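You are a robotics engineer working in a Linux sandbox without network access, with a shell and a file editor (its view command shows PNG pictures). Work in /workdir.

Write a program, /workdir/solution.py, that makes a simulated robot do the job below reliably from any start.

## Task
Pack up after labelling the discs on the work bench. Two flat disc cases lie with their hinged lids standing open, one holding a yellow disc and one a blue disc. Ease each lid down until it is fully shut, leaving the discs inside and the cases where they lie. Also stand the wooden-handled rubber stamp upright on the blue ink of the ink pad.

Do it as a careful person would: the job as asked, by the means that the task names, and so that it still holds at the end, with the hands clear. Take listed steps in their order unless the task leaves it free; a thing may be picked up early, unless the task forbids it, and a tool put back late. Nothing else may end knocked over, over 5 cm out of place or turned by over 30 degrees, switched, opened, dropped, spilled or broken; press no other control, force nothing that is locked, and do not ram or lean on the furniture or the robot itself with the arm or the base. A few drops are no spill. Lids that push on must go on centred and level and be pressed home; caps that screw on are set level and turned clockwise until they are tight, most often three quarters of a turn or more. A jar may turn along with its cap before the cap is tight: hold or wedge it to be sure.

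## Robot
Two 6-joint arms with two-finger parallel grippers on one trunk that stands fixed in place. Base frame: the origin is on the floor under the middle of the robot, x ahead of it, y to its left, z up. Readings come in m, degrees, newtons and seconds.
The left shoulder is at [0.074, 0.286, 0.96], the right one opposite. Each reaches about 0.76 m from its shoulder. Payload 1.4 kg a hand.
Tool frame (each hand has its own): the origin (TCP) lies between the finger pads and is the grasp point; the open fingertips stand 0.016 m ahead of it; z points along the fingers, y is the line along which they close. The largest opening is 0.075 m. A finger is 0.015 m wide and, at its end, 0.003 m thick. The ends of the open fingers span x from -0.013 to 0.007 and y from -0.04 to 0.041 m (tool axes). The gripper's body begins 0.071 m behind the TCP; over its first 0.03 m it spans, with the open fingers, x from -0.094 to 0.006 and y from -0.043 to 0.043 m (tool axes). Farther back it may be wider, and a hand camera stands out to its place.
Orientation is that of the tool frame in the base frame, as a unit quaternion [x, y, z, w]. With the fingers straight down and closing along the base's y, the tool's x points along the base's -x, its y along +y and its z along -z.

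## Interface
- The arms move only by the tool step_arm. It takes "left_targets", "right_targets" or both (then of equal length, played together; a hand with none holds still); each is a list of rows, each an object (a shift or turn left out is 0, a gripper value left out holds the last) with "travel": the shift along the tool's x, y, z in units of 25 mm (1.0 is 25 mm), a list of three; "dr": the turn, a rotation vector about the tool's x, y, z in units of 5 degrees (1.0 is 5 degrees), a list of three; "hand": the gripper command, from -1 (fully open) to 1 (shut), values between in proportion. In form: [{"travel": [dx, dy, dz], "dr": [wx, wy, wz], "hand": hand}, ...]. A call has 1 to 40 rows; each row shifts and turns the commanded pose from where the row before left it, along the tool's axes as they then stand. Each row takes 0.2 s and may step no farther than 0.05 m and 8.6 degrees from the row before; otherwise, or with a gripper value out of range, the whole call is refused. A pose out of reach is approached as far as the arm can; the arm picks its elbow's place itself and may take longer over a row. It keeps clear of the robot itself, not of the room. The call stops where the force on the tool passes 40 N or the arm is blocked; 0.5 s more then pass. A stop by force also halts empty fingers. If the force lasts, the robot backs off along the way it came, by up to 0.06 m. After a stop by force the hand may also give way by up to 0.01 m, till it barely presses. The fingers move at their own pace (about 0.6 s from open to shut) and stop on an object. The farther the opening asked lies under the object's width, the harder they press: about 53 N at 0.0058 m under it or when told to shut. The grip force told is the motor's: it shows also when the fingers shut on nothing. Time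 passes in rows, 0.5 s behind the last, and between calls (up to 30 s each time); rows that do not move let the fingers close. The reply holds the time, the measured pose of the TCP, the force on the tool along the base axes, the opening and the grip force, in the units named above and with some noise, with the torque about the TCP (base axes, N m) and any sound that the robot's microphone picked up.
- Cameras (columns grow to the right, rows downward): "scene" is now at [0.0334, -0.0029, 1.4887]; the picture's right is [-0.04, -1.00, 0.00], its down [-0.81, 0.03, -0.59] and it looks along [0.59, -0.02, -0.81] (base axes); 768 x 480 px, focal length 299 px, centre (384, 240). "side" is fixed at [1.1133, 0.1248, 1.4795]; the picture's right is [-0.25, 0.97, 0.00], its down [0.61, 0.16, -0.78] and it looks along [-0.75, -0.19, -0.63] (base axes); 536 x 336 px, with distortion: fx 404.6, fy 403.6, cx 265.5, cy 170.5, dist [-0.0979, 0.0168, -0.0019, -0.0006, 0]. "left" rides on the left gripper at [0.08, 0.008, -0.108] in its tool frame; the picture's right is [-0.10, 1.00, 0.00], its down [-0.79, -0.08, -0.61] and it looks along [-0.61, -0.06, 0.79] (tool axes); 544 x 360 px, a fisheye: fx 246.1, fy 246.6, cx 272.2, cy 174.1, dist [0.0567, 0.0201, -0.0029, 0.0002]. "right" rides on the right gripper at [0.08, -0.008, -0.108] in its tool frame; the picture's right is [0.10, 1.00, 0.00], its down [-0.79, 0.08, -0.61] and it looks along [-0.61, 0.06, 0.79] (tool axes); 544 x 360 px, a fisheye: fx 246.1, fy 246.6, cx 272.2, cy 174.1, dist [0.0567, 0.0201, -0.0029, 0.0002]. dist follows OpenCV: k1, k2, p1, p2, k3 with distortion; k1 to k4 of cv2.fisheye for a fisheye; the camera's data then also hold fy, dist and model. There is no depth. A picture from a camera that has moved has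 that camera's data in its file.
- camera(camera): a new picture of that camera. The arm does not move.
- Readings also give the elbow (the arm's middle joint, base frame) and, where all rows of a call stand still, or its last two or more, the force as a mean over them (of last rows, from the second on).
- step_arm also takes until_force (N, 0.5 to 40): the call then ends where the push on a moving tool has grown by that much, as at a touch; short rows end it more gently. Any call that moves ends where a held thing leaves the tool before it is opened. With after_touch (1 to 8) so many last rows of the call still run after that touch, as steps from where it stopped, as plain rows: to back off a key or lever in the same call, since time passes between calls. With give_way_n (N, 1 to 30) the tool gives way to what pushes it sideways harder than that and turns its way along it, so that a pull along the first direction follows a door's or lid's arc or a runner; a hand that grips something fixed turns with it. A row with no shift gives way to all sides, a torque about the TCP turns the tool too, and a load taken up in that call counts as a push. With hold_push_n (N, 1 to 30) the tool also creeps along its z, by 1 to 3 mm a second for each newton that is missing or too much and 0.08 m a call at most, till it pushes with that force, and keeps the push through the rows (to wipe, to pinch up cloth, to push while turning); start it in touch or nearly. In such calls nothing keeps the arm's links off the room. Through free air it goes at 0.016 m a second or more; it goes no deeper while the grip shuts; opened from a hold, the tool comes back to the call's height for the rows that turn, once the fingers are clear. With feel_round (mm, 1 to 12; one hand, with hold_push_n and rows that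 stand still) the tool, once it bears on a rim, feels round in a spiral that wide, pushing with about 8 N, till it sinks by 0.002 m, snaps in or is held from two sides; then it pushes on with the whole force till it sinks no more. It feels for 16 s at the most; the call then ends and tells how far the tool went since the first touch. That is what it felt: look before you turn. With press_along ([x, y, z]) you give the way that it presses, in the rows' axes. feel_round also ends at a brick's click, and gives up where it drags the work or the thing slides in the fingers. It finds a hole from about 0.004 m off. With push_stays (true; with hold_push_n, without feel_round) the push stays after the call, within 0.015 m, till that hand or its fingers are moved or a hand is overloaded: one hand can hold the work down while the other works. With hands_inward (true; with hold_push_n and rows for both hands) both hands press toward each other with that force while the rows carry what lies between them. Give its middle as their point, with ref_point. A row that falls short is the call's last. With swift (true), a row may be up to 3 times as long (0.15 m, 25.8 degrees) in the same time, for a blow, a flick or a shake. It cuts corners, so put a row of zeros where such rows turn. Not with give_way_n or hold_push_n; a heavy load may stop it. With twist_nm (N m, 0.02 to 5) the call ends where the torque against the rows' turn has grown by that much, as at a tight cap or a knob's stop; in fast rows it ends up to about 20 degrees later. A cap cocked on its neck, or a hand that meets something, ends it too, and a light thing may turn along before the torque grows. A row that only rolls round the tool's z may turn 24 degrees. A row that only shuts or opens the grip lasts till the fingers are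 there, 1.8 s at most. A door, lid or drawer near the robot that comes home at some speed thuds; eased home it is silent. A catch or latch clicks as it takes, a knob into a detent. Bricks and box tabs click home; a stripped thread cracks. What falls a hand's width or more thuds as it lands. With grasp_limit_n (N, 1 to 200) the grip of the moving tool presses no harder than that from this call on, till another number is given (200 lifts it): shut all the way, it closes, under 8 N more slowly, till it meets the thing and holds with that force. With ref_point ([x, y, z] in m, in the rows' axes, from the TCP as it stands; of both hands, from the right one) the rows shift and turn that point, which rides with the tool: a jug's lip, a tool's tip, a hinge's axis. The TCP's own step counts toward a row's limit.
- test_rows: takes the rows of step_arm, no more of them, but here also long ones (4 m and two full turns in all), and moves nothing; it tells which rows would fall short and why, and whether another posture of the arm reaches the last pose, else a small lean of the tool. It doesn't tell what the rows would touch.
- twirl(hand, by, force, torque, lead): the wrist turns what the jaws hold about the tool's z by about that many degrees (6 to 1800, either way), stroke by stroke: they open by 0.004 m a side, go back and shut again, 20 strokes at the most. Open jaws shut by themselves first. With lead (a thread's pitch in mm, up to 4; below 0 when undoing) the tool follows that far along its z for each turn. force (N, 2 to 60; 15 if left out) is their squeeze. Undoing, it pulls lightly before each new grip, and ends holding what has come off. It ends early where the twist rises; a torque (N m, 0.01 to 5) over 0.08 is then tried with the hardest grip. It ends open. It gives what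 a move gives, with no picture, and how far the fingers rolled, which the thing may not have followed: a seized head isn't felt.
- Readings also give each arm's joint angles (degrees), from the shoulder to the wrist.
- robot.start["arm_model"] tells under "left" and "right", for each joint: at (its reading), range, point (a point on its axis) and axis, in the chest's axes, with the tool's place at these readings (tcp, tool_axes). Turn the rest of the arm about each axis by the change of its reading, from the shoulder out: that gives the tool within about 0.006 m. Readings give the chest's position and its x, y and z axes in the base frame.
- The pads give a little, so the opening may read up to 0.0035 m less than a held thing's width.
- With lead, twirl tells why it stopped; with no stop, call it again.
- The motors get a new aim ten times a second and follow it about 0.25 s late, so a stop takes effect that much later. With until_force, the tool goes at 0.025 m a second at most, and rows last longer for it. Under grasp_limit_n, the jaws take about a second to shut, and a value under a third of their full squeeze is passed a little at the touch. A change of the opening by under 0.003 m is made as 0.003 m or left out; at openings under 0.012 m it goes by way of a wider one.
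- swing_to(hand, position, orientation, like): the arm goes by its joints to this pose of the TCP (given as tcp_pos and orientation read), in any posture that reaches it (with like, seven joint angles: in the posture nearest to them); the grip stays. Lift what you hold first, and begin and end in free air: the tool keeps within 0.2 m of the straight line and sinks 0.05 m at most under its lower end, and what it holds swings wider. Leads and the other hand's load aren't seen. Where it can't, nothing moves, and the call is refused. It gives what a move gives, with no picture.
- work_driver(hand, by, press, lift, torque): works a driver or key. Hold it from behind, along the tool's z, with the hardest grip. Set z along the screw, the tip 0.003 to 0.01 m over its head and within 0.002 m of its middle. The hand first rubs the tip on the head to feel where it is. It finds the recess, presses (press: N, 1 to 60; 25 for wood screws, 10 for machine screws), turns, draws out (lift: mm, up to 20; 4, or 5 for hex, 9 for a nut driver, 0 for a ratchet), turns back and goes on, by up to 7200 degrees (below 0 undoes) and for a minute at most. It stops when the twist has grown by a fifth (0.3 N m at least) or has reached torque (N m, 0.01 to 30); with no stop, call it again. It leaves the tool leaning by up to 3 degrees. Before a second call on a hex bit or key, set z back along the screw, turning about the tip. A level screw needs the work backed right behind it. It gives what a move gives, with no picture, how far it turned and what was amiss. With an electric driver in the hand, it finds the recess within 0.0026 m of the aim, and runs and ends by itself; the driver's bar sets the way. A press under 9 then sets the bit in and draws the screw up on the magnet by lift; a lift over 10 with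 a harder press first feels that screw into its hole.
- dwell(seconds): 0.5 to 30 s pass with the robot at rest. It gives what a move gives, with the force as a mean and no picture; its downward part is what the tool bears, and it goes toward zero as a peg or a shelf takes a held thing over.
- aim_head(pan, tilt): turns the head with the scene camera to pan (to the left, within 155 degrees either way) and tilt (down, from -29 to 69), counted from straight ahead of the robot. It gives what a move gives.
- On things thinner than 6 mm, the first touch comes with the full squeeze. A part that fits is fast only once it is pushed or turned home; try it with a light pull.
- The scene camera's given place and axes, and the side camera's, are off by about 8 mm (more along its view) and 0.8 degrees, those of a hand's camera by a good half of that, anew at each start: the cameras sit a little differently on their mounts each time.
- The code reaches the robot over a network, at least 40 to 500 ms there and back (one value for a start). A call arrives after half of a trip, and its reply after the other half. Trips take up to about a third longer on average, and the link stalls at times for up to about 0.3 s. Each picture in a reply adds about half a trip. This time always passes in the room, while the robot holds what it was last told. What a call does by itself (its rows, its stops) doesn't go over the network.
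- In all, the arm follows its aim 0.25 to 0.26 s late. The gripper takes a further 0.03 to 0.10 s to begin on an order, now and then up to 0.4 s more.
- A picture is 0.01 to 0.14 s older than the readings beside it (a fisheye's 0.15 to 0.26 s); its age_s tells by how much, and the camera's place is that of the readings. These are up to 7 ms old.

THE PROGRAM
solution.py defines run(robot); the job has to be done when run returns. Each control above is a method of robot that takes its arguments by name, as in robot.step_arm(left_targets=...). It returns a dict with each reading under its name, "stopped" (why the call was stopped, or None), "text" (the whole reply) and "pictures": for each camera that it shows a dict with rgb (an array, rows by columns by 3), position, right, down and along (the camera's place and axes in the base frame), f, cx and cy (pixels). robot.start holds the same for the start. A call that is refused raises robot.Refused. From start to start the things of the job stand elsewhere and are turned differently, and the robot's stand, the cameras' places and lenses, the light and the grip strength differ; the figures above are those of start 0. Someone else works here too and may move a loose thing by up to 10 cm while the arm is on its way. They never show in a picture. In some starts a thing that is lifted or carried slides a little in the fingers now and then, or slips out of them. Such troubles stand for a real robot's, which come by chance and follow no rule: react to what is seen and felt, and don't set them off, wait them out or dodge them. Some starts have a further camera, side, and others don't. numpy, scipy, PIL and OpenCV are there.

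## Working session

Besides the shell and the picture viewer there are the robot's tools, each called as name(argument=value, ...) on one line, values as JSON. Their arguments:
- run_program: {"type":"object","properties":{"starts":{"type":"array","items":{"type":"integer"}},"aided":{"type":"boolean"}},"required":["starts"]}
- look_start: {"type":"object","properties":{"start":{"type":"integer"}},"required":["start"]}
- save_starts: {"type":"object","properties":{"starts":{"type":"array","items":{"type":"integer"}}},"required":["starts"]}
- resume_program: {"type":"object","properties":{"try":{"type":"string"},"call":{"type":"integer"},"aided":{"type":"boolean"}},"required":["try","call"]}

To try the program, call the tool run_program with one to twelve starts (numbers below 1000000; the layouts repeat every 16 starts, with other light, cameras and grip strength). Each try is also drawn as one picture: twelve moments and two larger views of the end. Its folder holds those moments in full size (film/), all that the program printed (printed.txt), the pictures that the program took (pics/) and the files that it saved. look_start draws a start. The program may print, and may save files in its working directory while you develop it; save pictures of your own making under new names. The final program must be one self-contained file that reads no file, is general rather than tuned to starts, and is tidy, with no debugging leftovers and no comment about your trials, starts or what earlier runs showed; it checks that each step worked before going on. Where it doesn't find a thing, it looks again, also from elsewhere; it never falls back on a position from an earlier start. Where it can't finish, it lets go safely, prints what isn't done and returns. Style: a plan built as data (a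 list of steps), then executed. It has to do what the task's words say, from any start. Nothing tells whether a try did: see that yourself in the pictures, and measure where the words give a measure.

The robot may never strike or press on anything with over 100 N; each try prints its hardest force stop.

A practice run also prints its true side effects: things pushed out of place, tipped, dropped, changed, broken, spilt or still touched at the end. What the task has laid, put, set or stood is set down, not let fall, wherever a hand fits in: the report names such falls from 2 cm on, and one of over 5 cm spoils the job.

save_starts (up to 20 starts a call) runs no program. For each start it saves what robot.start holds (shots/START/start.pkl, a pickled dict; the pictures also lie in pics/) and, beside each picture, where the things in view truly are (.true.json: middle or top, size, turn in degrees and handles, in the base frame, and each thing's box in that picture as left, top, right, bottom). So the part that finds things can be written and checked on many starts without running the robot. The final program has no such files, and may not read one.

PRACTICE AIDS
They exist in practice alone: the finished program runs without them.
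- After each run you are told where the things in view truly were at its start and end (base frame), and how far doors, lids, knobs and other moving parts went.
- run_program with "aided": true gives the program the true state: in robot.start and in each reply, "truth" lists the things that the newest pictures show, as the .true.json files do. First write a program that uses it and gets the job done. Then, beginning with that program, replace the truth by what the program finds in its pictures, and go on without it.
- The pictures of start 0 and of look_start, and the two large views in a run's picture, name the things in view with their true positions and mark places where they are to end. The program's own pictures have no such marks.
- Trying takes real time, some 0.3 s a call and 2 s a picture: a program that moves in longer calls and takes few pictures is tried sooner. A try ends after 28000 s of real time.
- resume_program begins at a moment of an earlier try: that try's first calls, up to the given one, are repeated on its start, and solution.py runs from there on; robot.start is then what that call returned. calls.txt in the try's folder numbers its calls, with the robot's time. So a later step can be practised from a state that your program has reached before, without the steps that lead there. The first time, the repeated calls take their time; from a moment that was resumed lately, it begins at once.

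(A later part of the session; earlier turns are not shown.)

run_program(starts=[604,621,638,655,7004,7021,7038,7055,90002,90020,90038,90057])

```text
start 604: the program ran to its end; ended at 127 s after 68 calls; force stops 0; side effects: none; picture: runs/039_start604/film.png
truly, at the start (base frame, m): mix disc case lid middle [0.5, -0.247, 0.833], turned to 100.0 degrees (shut 0.0, open 170.0); backup disc case lid middle [0.5, 0.103, 0.833], turned to 100.0 degrees (shut 0.0, open 170.0); rubber stamp middle [0.417, 0.052, 0.799], turned 86.0 degrees; ink pad top [0.687, 0.027, 0.774], turned 31.0 degrees; backup disc case middle [0.5, 0.172, 0.764], turned -180.0 degrees; backup disc middle [0.5, 0.18, 0.765], turned -180.0 degrees; mix disc middle [0.5, -0.17, 0.765], turned -180.0 degrees; mix disc case middle [0.5, -0.178, 0.764], turned -180.0 degrees
truly, at the end (base frame, m): mix disc case lid middle [0.5, -0.172, 0.77], turned to -0.0 degrees (shut 0.0, open 170.0); backup disc case lid middle [0.5, 0.178, 0.77], turned to -0.0 degrees (shut 0.0, open 170.0); rubber stamp middle [0.694, 0.028, 0.813], turned 30.0 degrees; ink pad top [0.689, 0.026, 0.774], turned 30.0 degrees; track sheet middle [0.58, 0.44, 0.76], turned -86.0 degrees
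truly, parts that move: mix disc case lid turns from 0 (shut) to 170 (open) degrees: 100 at the start, -0 to 100 on the way, -0 at the end; backup disc case lid turns from 0 (shut) to 170 (open) degrees: 100 at the start, -0 to 100 on the way, -0 at the end; desk fan vanes turns from 0 (shut) to 180 (open) degrees: -0 at the start, -0 to -0 on the way, -0 at the end; desk fan speed dial turns from 0 (shut) to 120 (open) degrees: 0 at the start, 0 to 0 on the way, 0 at the end; kitchen scale tare button slides from 0 (shut) to 2 (open) mm: -0 at the start, -0 to -0 on the way, -0 at the end; spray bottle trigger turns from 0 (shut) to 20 (open) degrees: -0 at the start, -0 to -0 on the way, -0 at the end
Both cases are shut and the stamp stands on the ink.

start 621: the program ran to its end; ended at 160 s after 66 calls; force stops 0; side effects: none; picture: runs/039_start621/film.png
truly, at the start (base frame, m): mix disc case lid middle [0.55, -0.297, 0.833], turned to 100.0 degrees (shut 0.0, open 170.0); backup disc case lid middle [0.55, 0.053, 0.833], turned to 100.0 degrees (shut 0.0, open 170.0); rubber stamp middle [0.363, -0.058, 0.799], turned -168.0 degrees; ink pad top [0.637, -0.025, 0.774], turned 106.0 degrees; backup disc case middle [0.55, 0.122, 0.764], turned -180.0 degrees; backup disc middle [0.55, 0.13, 0.765], turned -180.0 degrees; ink pad middle [0.602, -0.035, 0.768], turned 106.0 degrees
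truly, at the end (base frame, m): mix disc case lid middle [0.55, -0.221, 0.77], turned to -0.0 degrees (shut 0.0, open 170.0); backup disc case lid middle [0.55, 0.128, 0.77], turned to -0.0 degrees (shut 0.0, open 170.0); rubber stamp middle [0.641, -0.023, 0.813], turned 106.0 degrees; ink pad top [0.639, -0.024, 0.774], turned 105.0 degrees
truly, parts that move: mix disc case lid turns from 0 (shut) to 170 (open) degrees: 100 at the start, -0 to 100 on the way, -0 at the end; backup disc case lid turns from 0 (shut) to 170 (open) degrees: 100 at the start, -0 to 100 on the way, -0 at the end; desk fan vanes turns from 0 (shut) to 180 (open) degrees: -0 at the start, -0 to -0 on the way, -0 at the end; desk fan speed dial turns from 0 (shut) to 120 (open) degrees: 0 at the start, 0 to 0 on the way, 0 at the end; kitchen scale tare button slides from 0 (shut) to 2 (open) mm: -0 at the start, -0 to -0 on the way, -0 at the end; spray bottle trigger turns from 0 (shut) to 20 (open) degrees: -0 at the start, -0 to -0 on the way, -0 at the end
Both cases are shut and the stamp stands on the ink.

start 638: the program ran to its end; ended at 134 s after 71 calls; force stops 0; side effects: none; picture: runs/039_start638/film.png
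truly, at the start (base frame, m): mix disc case lid middle [0.5, -0.297, 0.833], turned to 100.0 degrees (shut 0.0, open 170.0); backup disc case lid middle [0.5, 0.053, 0.833], turned to 100.0 degrees (shut 0.0, open 170.0); rubber stamp middle [0.433, -0.017, 0.799], turned -70.0 degrees; ink pad top [0.571, -0.071, 0.774], turned -87.0 degrees; backup disc case middle [0.5, 0.122, 0.764], turned -180.0 degrees; backup disc middle [0.5, 0.13, 0.765], turned -180.0 degrees; mix disc case middle [0.5, -0.228, 0.764], turned -180.0 degrees; ink pad middle [0.607, -0.069, 0.768], turned -87.0 degrees; mix disc middle [0.5, -0.22, 0.765], turned -180.0 degrees
truly, at the end (base frame, m): mix disc case lid middle [0.5, -0.221, 0.77], turned to -0.0 degrees (shut 0.0, open 170.0); backup disc case lid middle [0.5, 0.129, 0.77], turned to -0.0 degrees (shut 0.0, open 170.0); rubber stamp middle [0.572, -0.07, 0.813], turned -83.0 degrees; ink pad top [0.573, -0.071, 0.774], turned -87.0 degrees; mix disc case middle [0.5, -0.228, 0.764], turned -180.0 degrees; mix disc middle [0.5, -0.22, 0.765], turned -180.0 degrees; track sheet middle [0.58, 0.39, 0.76], turned -86.0 degrees
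truly, parts that move: mix disc case lid turns from 0 (shut) to 170 (open) degrees: 100 at the start, -0 to 100 on the way, -0 at the end; backup disc case lid turns from 0 (shut) to 170 (open) degrees: 100 at the start, -0 to 100 on the way, -0 at the end; desk fan vanes turns from 0 (shut) to 180 (open) degrees: -0 at the start, -0 to -0 on the way, -0 at the end; desk fan speed dial turns from 0 (shut) to 120 (open) degrees: 0 at the start, 0 to 0 on the way, 0 at the end; kitchen scale tare button slides from 0 (shut) to 2 (open) mm: -0 at the start, -0 to -0 on the way, -0 at the end
Both cases are shut and the stamp stands on the ink.

start 655: the program ran to its end; ended at 153 s after 69 calls; force stops 0; side effects: none; picture: runs/039_start655/film.png
truly, at the start (base frame, m): mix disc case lid middle [0.5, -0.297, 0.833], turned to 100.0 degrees (shut 0.0, open 170.0); backup disc case lid middle [0.5, 0.053, 0.833], turned to 100.0 degrees (shut 0.0, open 170.0); rubber stamp middle [0.347, -0.053, 0.799], turned 147.0 degrees; ink pad top [0.627, -0.028, 0.774], turned -129.0 degrees; backup disc middle [0.5, 0.13, 0.765], turned -180.0 degrees; backup disc case middle [0.5, 0.122, 0.764], turned -180.0 degrees; mix disc case middle [0.5, -0.228, 0.764], turned -180.0 degrees; mix disc middle [0.5, -0.22, 0.765], turned -180.0 degrees
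truly, at the end (base frame, m): mix disc case lid middle [0.5, -0.222, 0.77], turned to -0.0 degrees (shut 0.0, open 170.0); backup disc case lid middle [0.5, 0.129, 0.77], turned to -0.0 degrees (shut 0.0, open 170.0); rubber stamp middle [0.635, -0.027, 0.813], turned 51.0 degrees; ink pad top [0.628, -0.027, 0.774], turned -129.0 degrees; mix disc case middle [0.5, -0.228, 0.764], turned 180.0 degrees; track sheet middle [0.58, 0.39, 0.76], turned -86.0 degrees; mix disc middle [0.5, -0.22, 0.765], turned 180.0 degrees
truly, parts that move: mix disc case lid turns from 0 (shut) to 170 (open) degrees: 100 at the start, -0 to 100 on the way, -0 at the end; backup disc case lid turns from 0 (shut) to 170 (open) degrees: 100 at the start, -0 to 100 on the way, -0 at the end; desk fan vanes turns from 0 (shut) to 180 (open) degrees: -0 at the start, -0 to -0 on the way, -0 at the end; desk fan speed dial turns from 0 (shut) to 120 (open) degrees: 0 at the start, 0 to 0 on the way, 0 at the end; kitchen scale tare button slides from 0 (shut) to 2 (open) mm: -0 at the start, -0 to -0 on the way, -0 at the end; spray bottle trigger turns from 0 (shut) to 20 (open) degrees: -0 at the start, -0 to -0 on the way, -0 at the end
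Both cases are shut and the stamp stands on the ink.

start 7004: the program ran to its end; ended at 128 s after 69 calls; force stops 0; side effects: none; picture: runs/039_start7004/film.png
truly, at the start (base frame, m): mix disc case lid middle [0.5, -0.247, 0.833], turned to 100.0 degrees (shut 0.0, open 170.0); backup disc case lid middle [0.5, 0.103, 0.833], turned to 100.0 degrees (shut 0.0, open 170.0); rubber stamp middle [0.417, 0.052, 0.799], turned 86.0 degrees; ink pad top [0.687, 0.027, 0.774], turned 31.0 degrees; backup disc case middle [0.5, 0.172, 0.764], turned -180.0 degrees; backup disc middle [0.5, 0.18, 0.765], turned -180.0 degrees; mix disc middle [0.5, -0.17, 0.765], turned -180.0 degrees; mix disc case middle [0.5, -0.178, 0.764], turned -180.0 degrees
truly, at the end (base frame, m): mix disc case lid middle [0.5, -0.172, 0.77], turned to -0.0 degrees (shut 0.0, open 170.0); backup disc case lid middle [0.5, 0.178, 0.77], turned to -0.0 degrees (shut 0.0, open 170.0); rubber stamp middle [0.691, 0.031, 0.813], turned 27.0 degrees; ink pad top [0.688, 0.026, 0.774], turned 31.0 degrees; track sheet middle [0.58, 0.44, 0.76], turned -86.0 degrees
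truly, parts that move: mix disc case lid turns from 0 (shut) to 170 (open) degrees: 100 at the start, -0 to 100 on the way, -0 at the end; backup disc case lid turns from 0 (shut) to 170 (open) degrees: 100 at the start, -0 to 100 on the way, -0 at the end; desk fan vanes turns from 0 (shut) to 180 (open) degrees: -0 at the start, -0 to -0 on the way, -0 at the end; desk fan speed dial turns from 0 (shut) to 120 (open) degrees: 0 at the start, 0 to 0 on the way, 0 at the end; kitchen scale tare button slides from 0 (shut) to 2 (open) mm: -0 at the start, -0 to -0 on the way, -0 at the end; spray bottle trigger turns from 0 (shut) to 20 (open) degrees: -0 at the start, -0 to -0 on the way, -0 at the end
Both cases are shut and the stamp stands on the ink.

start 7021: the program ran to its end; ended at 135 s after 71 calls; force stops 0; side effects: none; picture: runs/039_start7021/film.png
truly, at the start (base frame, m): mix disc case lid middle [0.55, -0.297, 0.833], turned to 100.0 degrees (shut 0.0, open 170.0); backup disc case lid middle [0.55, 0.053, 0.833], turned to 100.0 degrees (shut 0.0, open 170.0); rubber stamp middle [0.363, -0.058, 0.799], turned -168.0 degrees; ink pad top [0.637, -0.025, 0.774], turned 106.0 degrees; backup disc case middle [0.55, 0.122, 0.764], turned -180.0 degrees; backup disc middle [0.55, 0.13, 0.765], turned -180.0 degrees; ink pad middle [0.602, -0.035, 0.768], turned 106.0 degrees
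truly, at the end (base frame, m): mix disc case lid middle [0.55, -0.221, 0.77], turned to -0.0 degrees (shut 0.0, open 170.0); backup disc case lid middle [0.55, 0.129, 0.77], turned to -0.0 degrees (shut 0.0, open 170.0); rubber stamp middle [0.643, -0.021, 0.813], turned 109.0 degrees; ink pad top [0.639, -0.024, 0.774], turned 107.0 degrees
truly, parts that move: mix disc case lid turns from 0 (shut) to 170 (open) degrees: 100 at the start, -0 to 100 on the way, -0 at the end; backup disc case lid turns from 0 (shut) to 170 (open) degrees: 100 at the start, -0 to 100 on the way, -0 at the end; desk fan vanes turns from 0 (shut) to 180 (open) degrees: -0 at the start, -0 to -0 on the way, -0 at the end; desk fan speed dial turns from 0 (shut) to 120 (open) degrees: 0 at the start, 0 to 0 on the way, 0 at the end; kitchen scale tare button slides from 0 (shut) to 2 (open) mm: -0 at the start, -0 to -0 on the way, -0 at the end; spray bottle trigger turns from 0 (shut) to 20 (open) degrees: -0 at the start, -0 to -0 on the way, -0 at the end
Both cases are shut and the stamp stands on the ink.

start 7038: the program ran to its end; ended at 134 s after 67 calls; force stops 0; side effects: none; picture: runs/039_start7038/film.png
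truly, at the start (base frame, m): mix disc case lid middle [0.5, -0.297, 0.833], turned to 100.0 degrees (shut 0.0, open 170.0); backup disc case lid middle [0.5, 0.053, 0.833], turned to 100.0 degrees (shut 0.0, open 170.0); rubber stamp middle [0.433, -0.017, 0.799], turned -70.0 degrees; ink pad top [0.571, -0.071, 0.774], turned -87.0 degrees; backup disc middle [0.5, 0.13, 0.765], turned -180.0 degrees; backup disc case middle [0.5, 0.122, 0.764], turned -180.0 degrees; ink pad middle [0.607, -0.069, 0.768], turned -87.0 degrees; mix disc case middle [0.5, -0.228, 0.764], turned -180.0 degrees; mix disc middle [0.5, -0.22, 0.765], turned -180.0 degrees
truly, at the end (base frame, m): mix disc case lid middle [0.5, -0.221, 0.77], turned to -0.0 degrees (shut 0.0, open 170.0); backup disc case lid middle [0.5, 0.128, 0.77], turned to -0.0 degrees (shut 0.0, open 170.0); rubber stamp middle [0.574, -0.073, 0.813], turned -85.0 degrees; ink pad top [0.572, -0.07, 0.774], turned -87.0 degrees; mix disc case middle [0.5, -0.228, 0.764], turned -180.0 degrees; mix disc middle [0.5, -0.22, 0.765], turned -180.0 degrees; track sheet middle [0.58, 0.39, 0.76], turned -86.0 degrees
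truly, parts that move: mix disc case lid turns from 0 (shut) to 170 (open) degrees: 100 at the start, -0 to 100 on the way, -0 at the end; backup disc case lid turns from 0 (shut) to 170 (open) degrees: 100 at the start, -0 to 100 on the way, -0 at the end; desk fan vanes turns from 0 (shut) to 180 (open) degrees: -0 at the start, -0 to -0 on the way, -0 at the end; desk fan speed dial turns from 0 (shut) to 120 (open) degrees: 0 at the start, 0 to 0 on the way, 0 at the end; kitchen scale tare button slides from 0 (shut) to 2 (open) mm: -0 at the start, -0 to -0 on the way, -0 at the end
Both cases are shut and the stamp stands on the ink.

start 7055: the program ran to its end; ended at 148 s after 70 calls; force stops 0; side effects: none; picture: runs/039_start7055/film.png
truly, at the start (base frame, m): mix disc case lid middle [0.5, -0.297, 0.833], turned to 100.0 degrees (shut 0.0, open 170.0); backup disc case lid middle [0.5, 0.053, 0.833], turned to 100.0 degrees (shut 0.0, open 170.0); rubber stamp middle [0.347, -0.053, 0.799], turned 147.0 degrees; ink pad top [0.627, -0.028, 0.774], turned -129.0 degrees; backup disc middle [0.5, 0.13, 0.765], turned -180.0 degrees; backup disc case middle [0.5, 0.122, 0.764], turned -180.0 degrees; mix disc case middle [0.5, -0.228, 0.764], turned -180.0 degrees; mix disc middle [0.5, -0.22, 0.765], turned -180.0 degrees
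truly, at the end (base frame, m): mix disc case lid middle [0.5, -0.222, 0.77], turned to -0.0 degrees (shut 0.0, open 170.0); backup disc case lid middle [0.5, 0.128, 0.77], turned to -0.0 degrees (shut 0.0, open 170.0); rubber stamp middle [0.633, -0.026, 0.813], turned 48.0 degrees; ink pad top [0.629, -0.027, 0.774], turned -130.0 degrees; track sheet middle [0.58, 0.39, 0.76], turned -86.0 degrees; mix disc case middle [0.5, -0.228, 0.764], turned -180.0 degrees; mix disc middle [0.5, -0.22, 0.765], turned -180.0 degrees
truly, parts that move: mix disc case lid turns from 0 (shut) to 170 (open) degrees: 100 at the start, -0 to 100 on the way, -0 at the end; backup disc case lid turns from 0 (shut) to 170 (open) degrees: 100 at the start, -0 to 100 on the way, -0 at the end; desk fan vanes turns from 0 (shut) to 180 (open) degrees: -0 at the start, -0 to -0 on the way, -0 at the end; desk fan speed dial turns from 0 (shut) to 120 (open) degrees: 0 at the start, 0 to 0 on the way, 0 at the end; kitchen scale tare button slides from 0 (shut) to 2 (open) mm: -0 at the start, -0 to -0 on the way, -0 at the end; spray bottle trigger turns from 0 (shut) to 20 (open) degrees: -0 at the start, -0 to -0 on the way, -0 at the end
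Both cases are shut and the stamp stands on the ink.

start 90002: the program ran to its end; ended at 143 s after 70 calls; force stops 0; side effects: none; picture: runs/039_start90002/film.png
truly, at the start (base frame, m): mix disc case lid middle [0.55, -0.297, 0.833], turned to 100.0 degrees (shut 0.0, open 170.0); backup disc case lid middle [0.55, 0.053, 0.833], turned to 100.0 degrees (shut 0.0, open 170.0); rubber stamp middle [0.342, -0.016, 0.799], turned -82.0 degrees; ink pad top [0.716, -0.055, 0.774], turned -25.0 degrees; backup disc middle [0.55, 0.13, 0.765], turned -180.0 degrees; backup disc case middle [0.55, 0.122, 0.764], turned -180.0 degrees
truly, at the end (base frame, m): mix disc case lid middle [0.55, -0.221, 0.77], turned to -0.0 degrees (shut 0.0, open 170.0); backup disc case lid middle [0.55, 0.128, 0.77], turned to -0.0 degrees (shut 0.0, open 170.0); rubber stamp middle [0.713, -0.052, 0.813], turned 162.0 degrees; ink pad top [0.717, -0.054, 0.774], turned -25.0 degrees
truly, parts that move: mix disc case lid turns from 0 (shut) to 170 (open) degrees: 100 at the start, -0 to 100 on the way, -0 at the end; backup disc case lid turns from 0 (shut) to 170 (open) degrees: 100 at the start, -0 to 100 on the way, -0 at the end; desk fan vanes turns from 0 (shut) to 180 (open) degrees: -0 at the start, -0 to -0 on the way, -0 at the end; desk fan speed dial turns from 0 (shut) to 120 (open) degrees: 0 at the start, 0 to 0 on the way, 0 at the end; kitchen scale tare button slides from 0 (shut) to 2 (open) mm: -0 at the start, -0 to -0 on the way, -0 at the end; spray bottle trigger turns from 0 (shut) to 20 (open) degrees: -0 at the start, -0 to -0 on the way, -0 at the end
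Both cases are shut and the stamp stands on the ink.

start 90020: the program ran to its end; ended at 151 s after 72 calls; force stops 0; side effects: none; picture: runs/039_start90020/film.png
truly, at the start (base frame, m): mix disc case lid middle [0.5, -0.297, 0.833], turned to 100.0 degrees (shut 0.0, open 170.0); backup disc case lid middle [0.5, 0.053, 0.833], turned to 100.0 degrees (shut 0.0, open 170.0); rubber stamp middle [0.345, 0.082, 0.799], turned 171.0 degrees; ink pad top [0.69, -0.042, 0.774], turned 82.0 degrees; backup disc case middle [0.5, 0.122, 0.764], turned -180.0 degrees; backup disc middle [0.5, 0.13, 0.765], turned -180.0 degrees; mix disc case middle [0.5, -0.228, 0.764], turned -180.0 degrees; mix disc middle [0.5, -0.22, 0.765], turned -180.0 degrees
truly, at the end (base frame, m): mix disc case lid middle [0.5, -0.222, 0.77], turned to -0.0 degrees (shut 0.0, open 170.0); backup disc case lid middle [0.5, 0.128, 0.77], turned to -0.0 degrees (shut 0.0, open 170.0); rubber stamp middle [0.695, -0.041, 0.813], turned 80.0 degrees; ink pad top [0.693, -0.041, 0.774], turned 82.0 degrees; mix disc case middle [0.5, -0.228, 0.764], turned -180.0 degrees; mix disc middle [0.5, -0.22, 0.765], turned -180.0 degrees; track sheet middle [0.58, 0.39, 0.76], turned -86.0 degrees
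truly, parts that move: mix disc case lid turns from 0 (shut) to 170 (open) degrees: 100 at the start, -0 to 100 on the way, -0 at the end; backup disc case lid turns from 0 (shut) to 170 (open) degrees: 100 at the start, -0 to 100 on the way, -0 at the end; desk fan vanes turns from 0 (shut) to 180 (open) degrees: -0 at the start, -0 to -0 on the way, -0 at the end; desk fan speed dial turns from 0 (shut) to 120 (open) degrees: 0 at the start, 0 to 0 on the way, 0 at the end; kitchen scale tare button slides from 0 (shut) to 2 (open) mm: -0 at the start, -0 to -0 on the way, -0 at the end; spray bottle trigger turns from 0 (shut) to 20 (open) degrees: -0 at the start, -0 to -0 on the way, -0 at the end
Both cases are shut and the stamp stands on the ink.

start 90038: the program ran to its end; ended at 200 s after 90 calls; force stops 0; side effects: none; picture: runs/039_start90038/film.png
truly, at the start (base frame, m): mix disc case lid middle [0.55, -0.297, 0.833], turned to 100.0 degrees (shut 0.0, open 170.0); backup disc case lid middle [0.55, 0.053, 0.833], turned to 100.0 degrees (shut 0.0, open 170.0); rubber stamp middle [0.394, -0.119, 0.799], turned 149.0 degrees; ink pad top [0.729, -0.066, 0.774], turned 19.0 degrees; backup disc case middle [0.55, 0.122, 0.764], turned -180.0 degrees; backup disc middle [0.55, 0.13, 0.765], turned -180.0 degrees
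truly, at the end (base frame, m): mix disc case lid middle [0.55, -0.222, 0.77], turned to -0.0 degrees (shut 0.0, open 170.0); backup disc case lid middle [0.55, 0.128, 0.77], turned to -0.0 degrees (shut 0.0, open 170.0); rubber stamp middle [0.728, -0.068, 0.813], turned -159.0 degrees; ink pad top [0.731, -0.066, 0.774], turned 20.0 degrees
truly, parts that move: mix disc case lid turns from 0 (shut) to 170 (open) degrees: 100 at the start, -0 to 100 on the way, -0 at the end; backup disc case lid turns from 0 (shut) to 170 (open) degrees: 100 at the start, -0 to 100 on the way, -0 at the end; desk fan speed dial turns from 0 (shut) to 120 (open) degrees: 0 at the start, 0 to 0 on the way, 0 at the end; desk fan vanes turns from 0 (shut) to 180 (open) degrees: -0 at the start, -0 to -0 on the way, -0 at the end; kitchen scale tare button slides from 0 (shut) to 2 (open) mm: -0 at the start, -0 to -0 on the way, -0 at the end; spray bottle trigger turns from 0 (shut) to 20 (open) degrees: -0 at the start, -0 to -0 on the way, -0 at the end
Setback: the right arm was stopped: stopped in row 6 (right hand): the held thing left the tool; the commanded pose is now the measured one
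Both cases are shut and the stamp stands on the ink.

start 90057: the program ran to its end; ended at 139 s after 68 calls; force stops 0; side effects: none; picture: runs/039_start90057/film.png
truly, at the start (base frame, m): mix disc case lid middle [0.5, -0.297, 0.833], turned to 100.0 degrees (shut 0.0, open 170.0); backup disc case lid middle [0.5, 0.053, 0.833], turned to 100.0 degrees (shut 0.0, open 170.0); rubber stamp middle [0.394, 0.007, 0.799], turned 120.0 degrees; ink pad top [0.683, -0.052, 0.774], turned 73.0 degrees; backup disc case middle [0.5, 0.122, 0.764], turned -180.0 degrees; backup disc middle [0.5, 0.13, 0.765], turned -180.0 degrees; mix disc case middle [0.5, -0.228, 0.764], turned -180.0 degrees; mix disc middle [0.5, -0.22, 0.765], turned -180.0 degrees
truly, at the end (base frame, m): mix disc case lid middle [0.5, -0.222, 0.77], turned to -0.0 degrees (shut 0.0, open 170.0); backup disc case lid middle [0.5, 0.129, 0.77], turned to -0.0 degrees (shut 0.0, open 170.0); rubber stamp middle [0.683, -0.053, 0.813], turned 70.0 degrees; ink pad top [0.685, -0.051, 0.774], turned 73.0 degrees; mix disc case middle [0.5, -0.228, 0.764], turned -180.0 degrees; track sheet middle [0.58, 0.39, 0.76], turned -86.0 degrees; mix disc middle [0.5, -0.22, 0.765], turned -180.0 degrees
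truly, parts that move: mix disc case lid turns from 0 (shut) to 170 (open) degrees: 100 at the start, -0 to 100 on the way, -0 at the end; backup disc case lid turns from 0 (shut) to 170 (open) degrees: 100 at the start, -0 to 100 on the way, -0 at the end; desk fan vanes turns from 0 (shut) to 180 (open) degrees: -0 at the start, -0 to -0 on the way, -0 at the end; desk fan speed dial turns from 0 (shut) to 120 (open) degrees: 0 at the start, 0 to 0 on the way, 0 at the end; kitchen scale tare button slides from 0 (shut) to 2 (open) mm: -0 at the start, -0 to -0 on the way, -0 at the end; spray bottle trigger turns from 0 (shut) to 20 (open) degrees: -0 at the start, -0 to -0 on the way, -0 at the end
Both cases are shut and the stamp stands on the ink.
```

```bash
cd /workdir && cat runs/03[0-7]_*/rep.txt 2>/dev/null | grep '!!' | sed -E 's/^ *[0-9]+ #[0-9]+ +//' | cut -c1-110 | sed -E 's/row [0-9]+/row N/' | sort | uniq -c | sort -rn | head
```

```text
     87 !! step_arm None click
     45 !! dwell None click
      5 !! step_arm stopped in row N (right hand): the held thing left the tool; the commanded pose is now the measure
      3 !! step_arm stopped in row N (right hand): the held thing left the tool; the commanded pose is now the measur
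      1 !! step_arm stopped in row N (right hand): the force on the tool passed its limit at 41 N (the readings are fr
```

View /workdir/runs/038_start502/film.png

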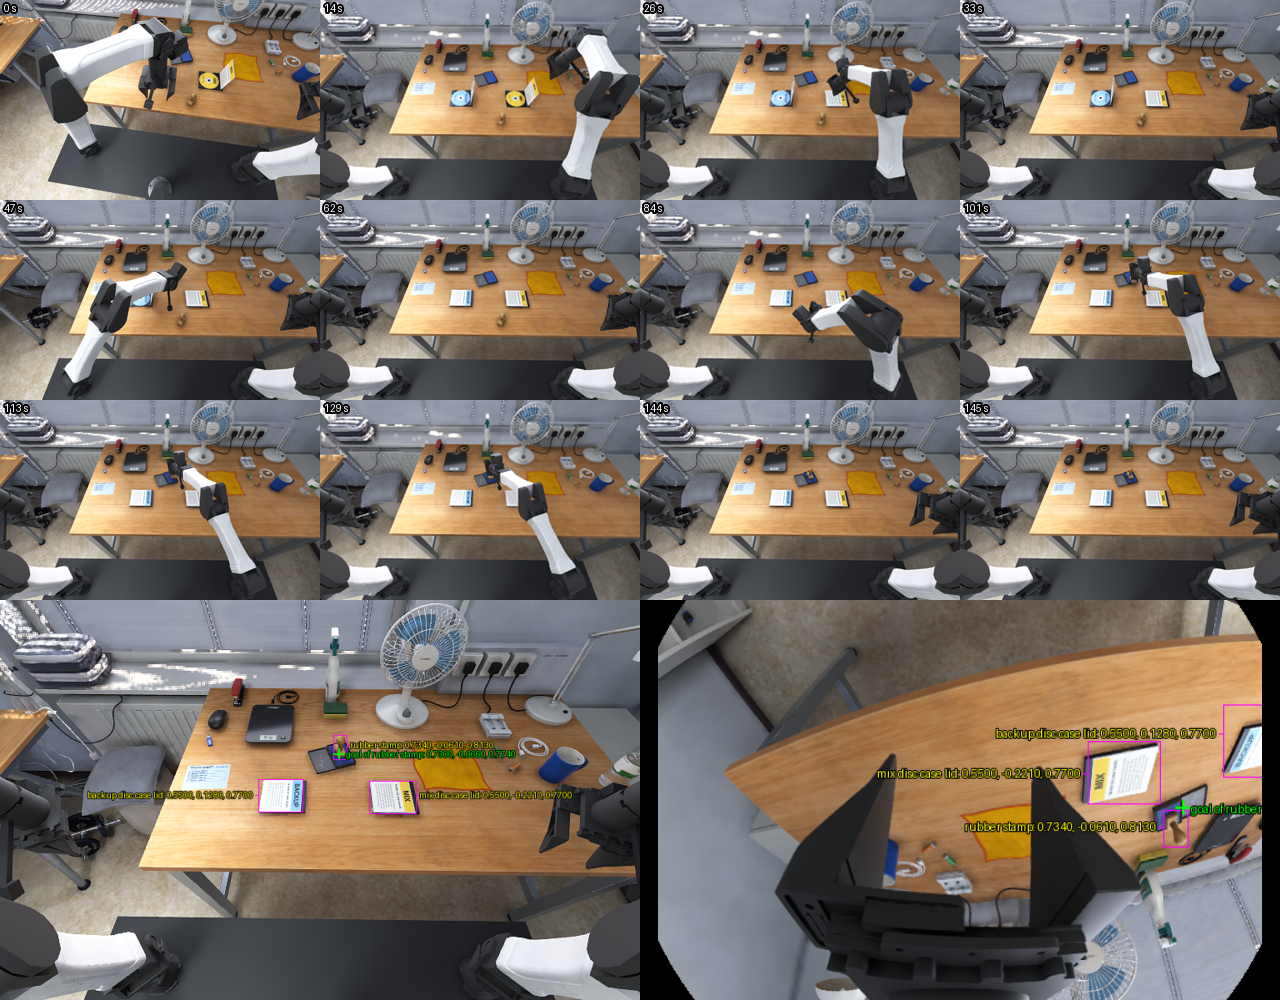

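View /workdir/runs/039_start90038/film.png

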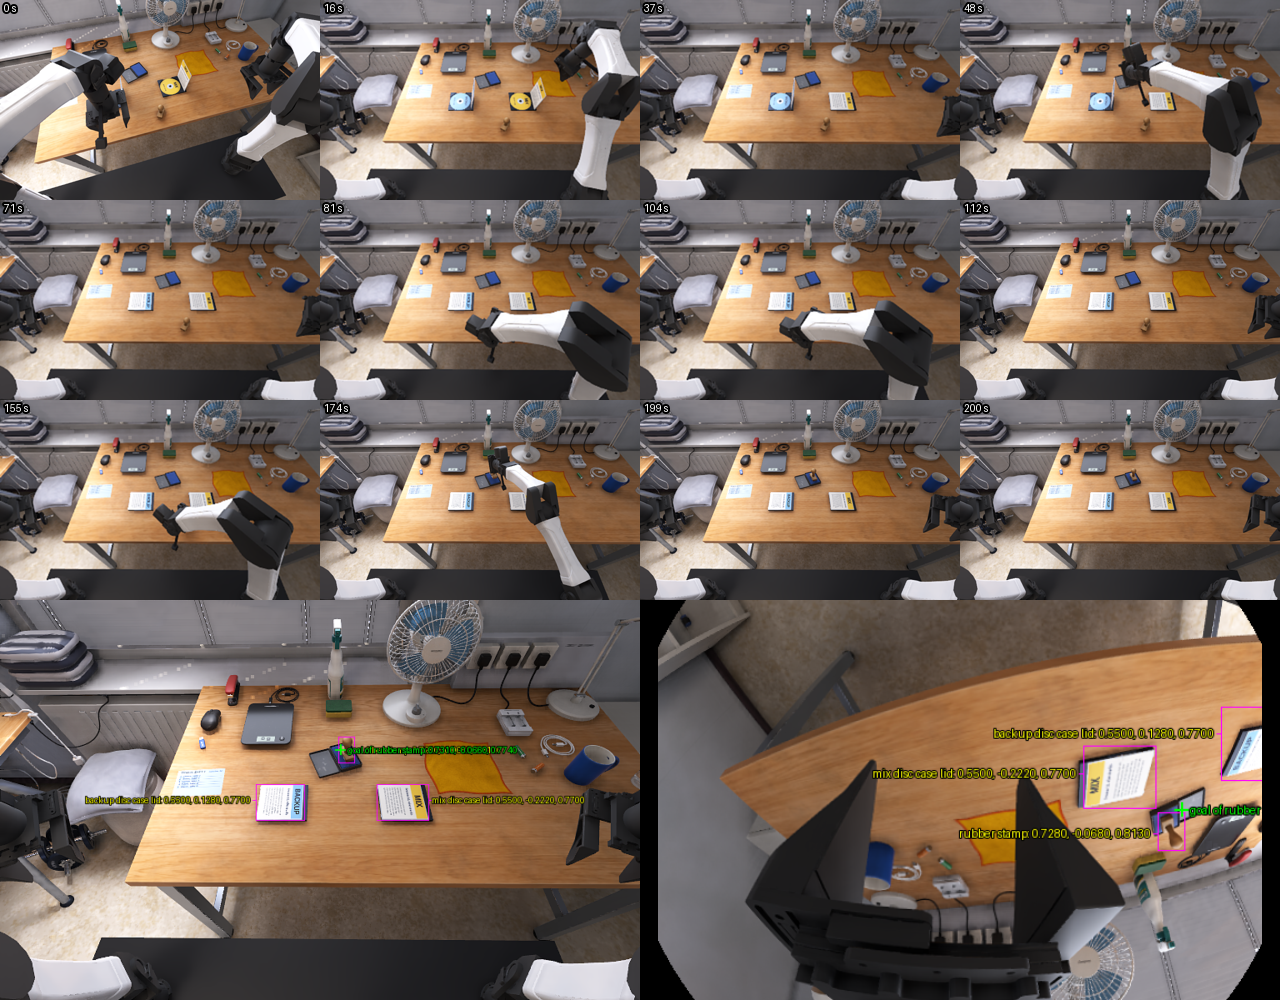

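```bash
cd /workdir && md5sum solution.py clean.py && grep -n -E "^import|^from|print\(" solution.py && sed -n '30,50p' runs/039_start90038/calls.txt
```

```text
821ac9615ace9a8eeb69be1f692d9bd5  solution.py
821ac9615ace9a8eeb69be1f692d9bd5  clean.py
7:import itertools
8:import math
9:from collections import namedtuple
10:from functools import partial
12:import cv2
13:import numpy as np
14:from scipy.spatial.transform import Rotation
1351:        print(f"Setback: {setback}")
1363:    print("Not done: " + "; ".join(undone) if undone else "Both cases are shut and the stamp stands on the ink.")
30 85.0 s step_arm
31 86.1 s step_arm
32 86.4 s camera
33 88.8 s step_arm
34 90.1 s step_arm
35 90.3 s camera
36 92.4 s step_arm
37 93.5 s step_arm
38 93.8 s camera
39 97.7 s step_arm
40 100.0 s step_arm
41 101.8 s step_arm
42 104.2 s step_arm
43 110.3 s step_arm
44 110.6 s camera
45 112.4 s camera
46 130.7 s step_arm
47 131.9 s step_arm
48 132.2 s camera
49 134.3 s step_arm
50 134.6 s camera
```

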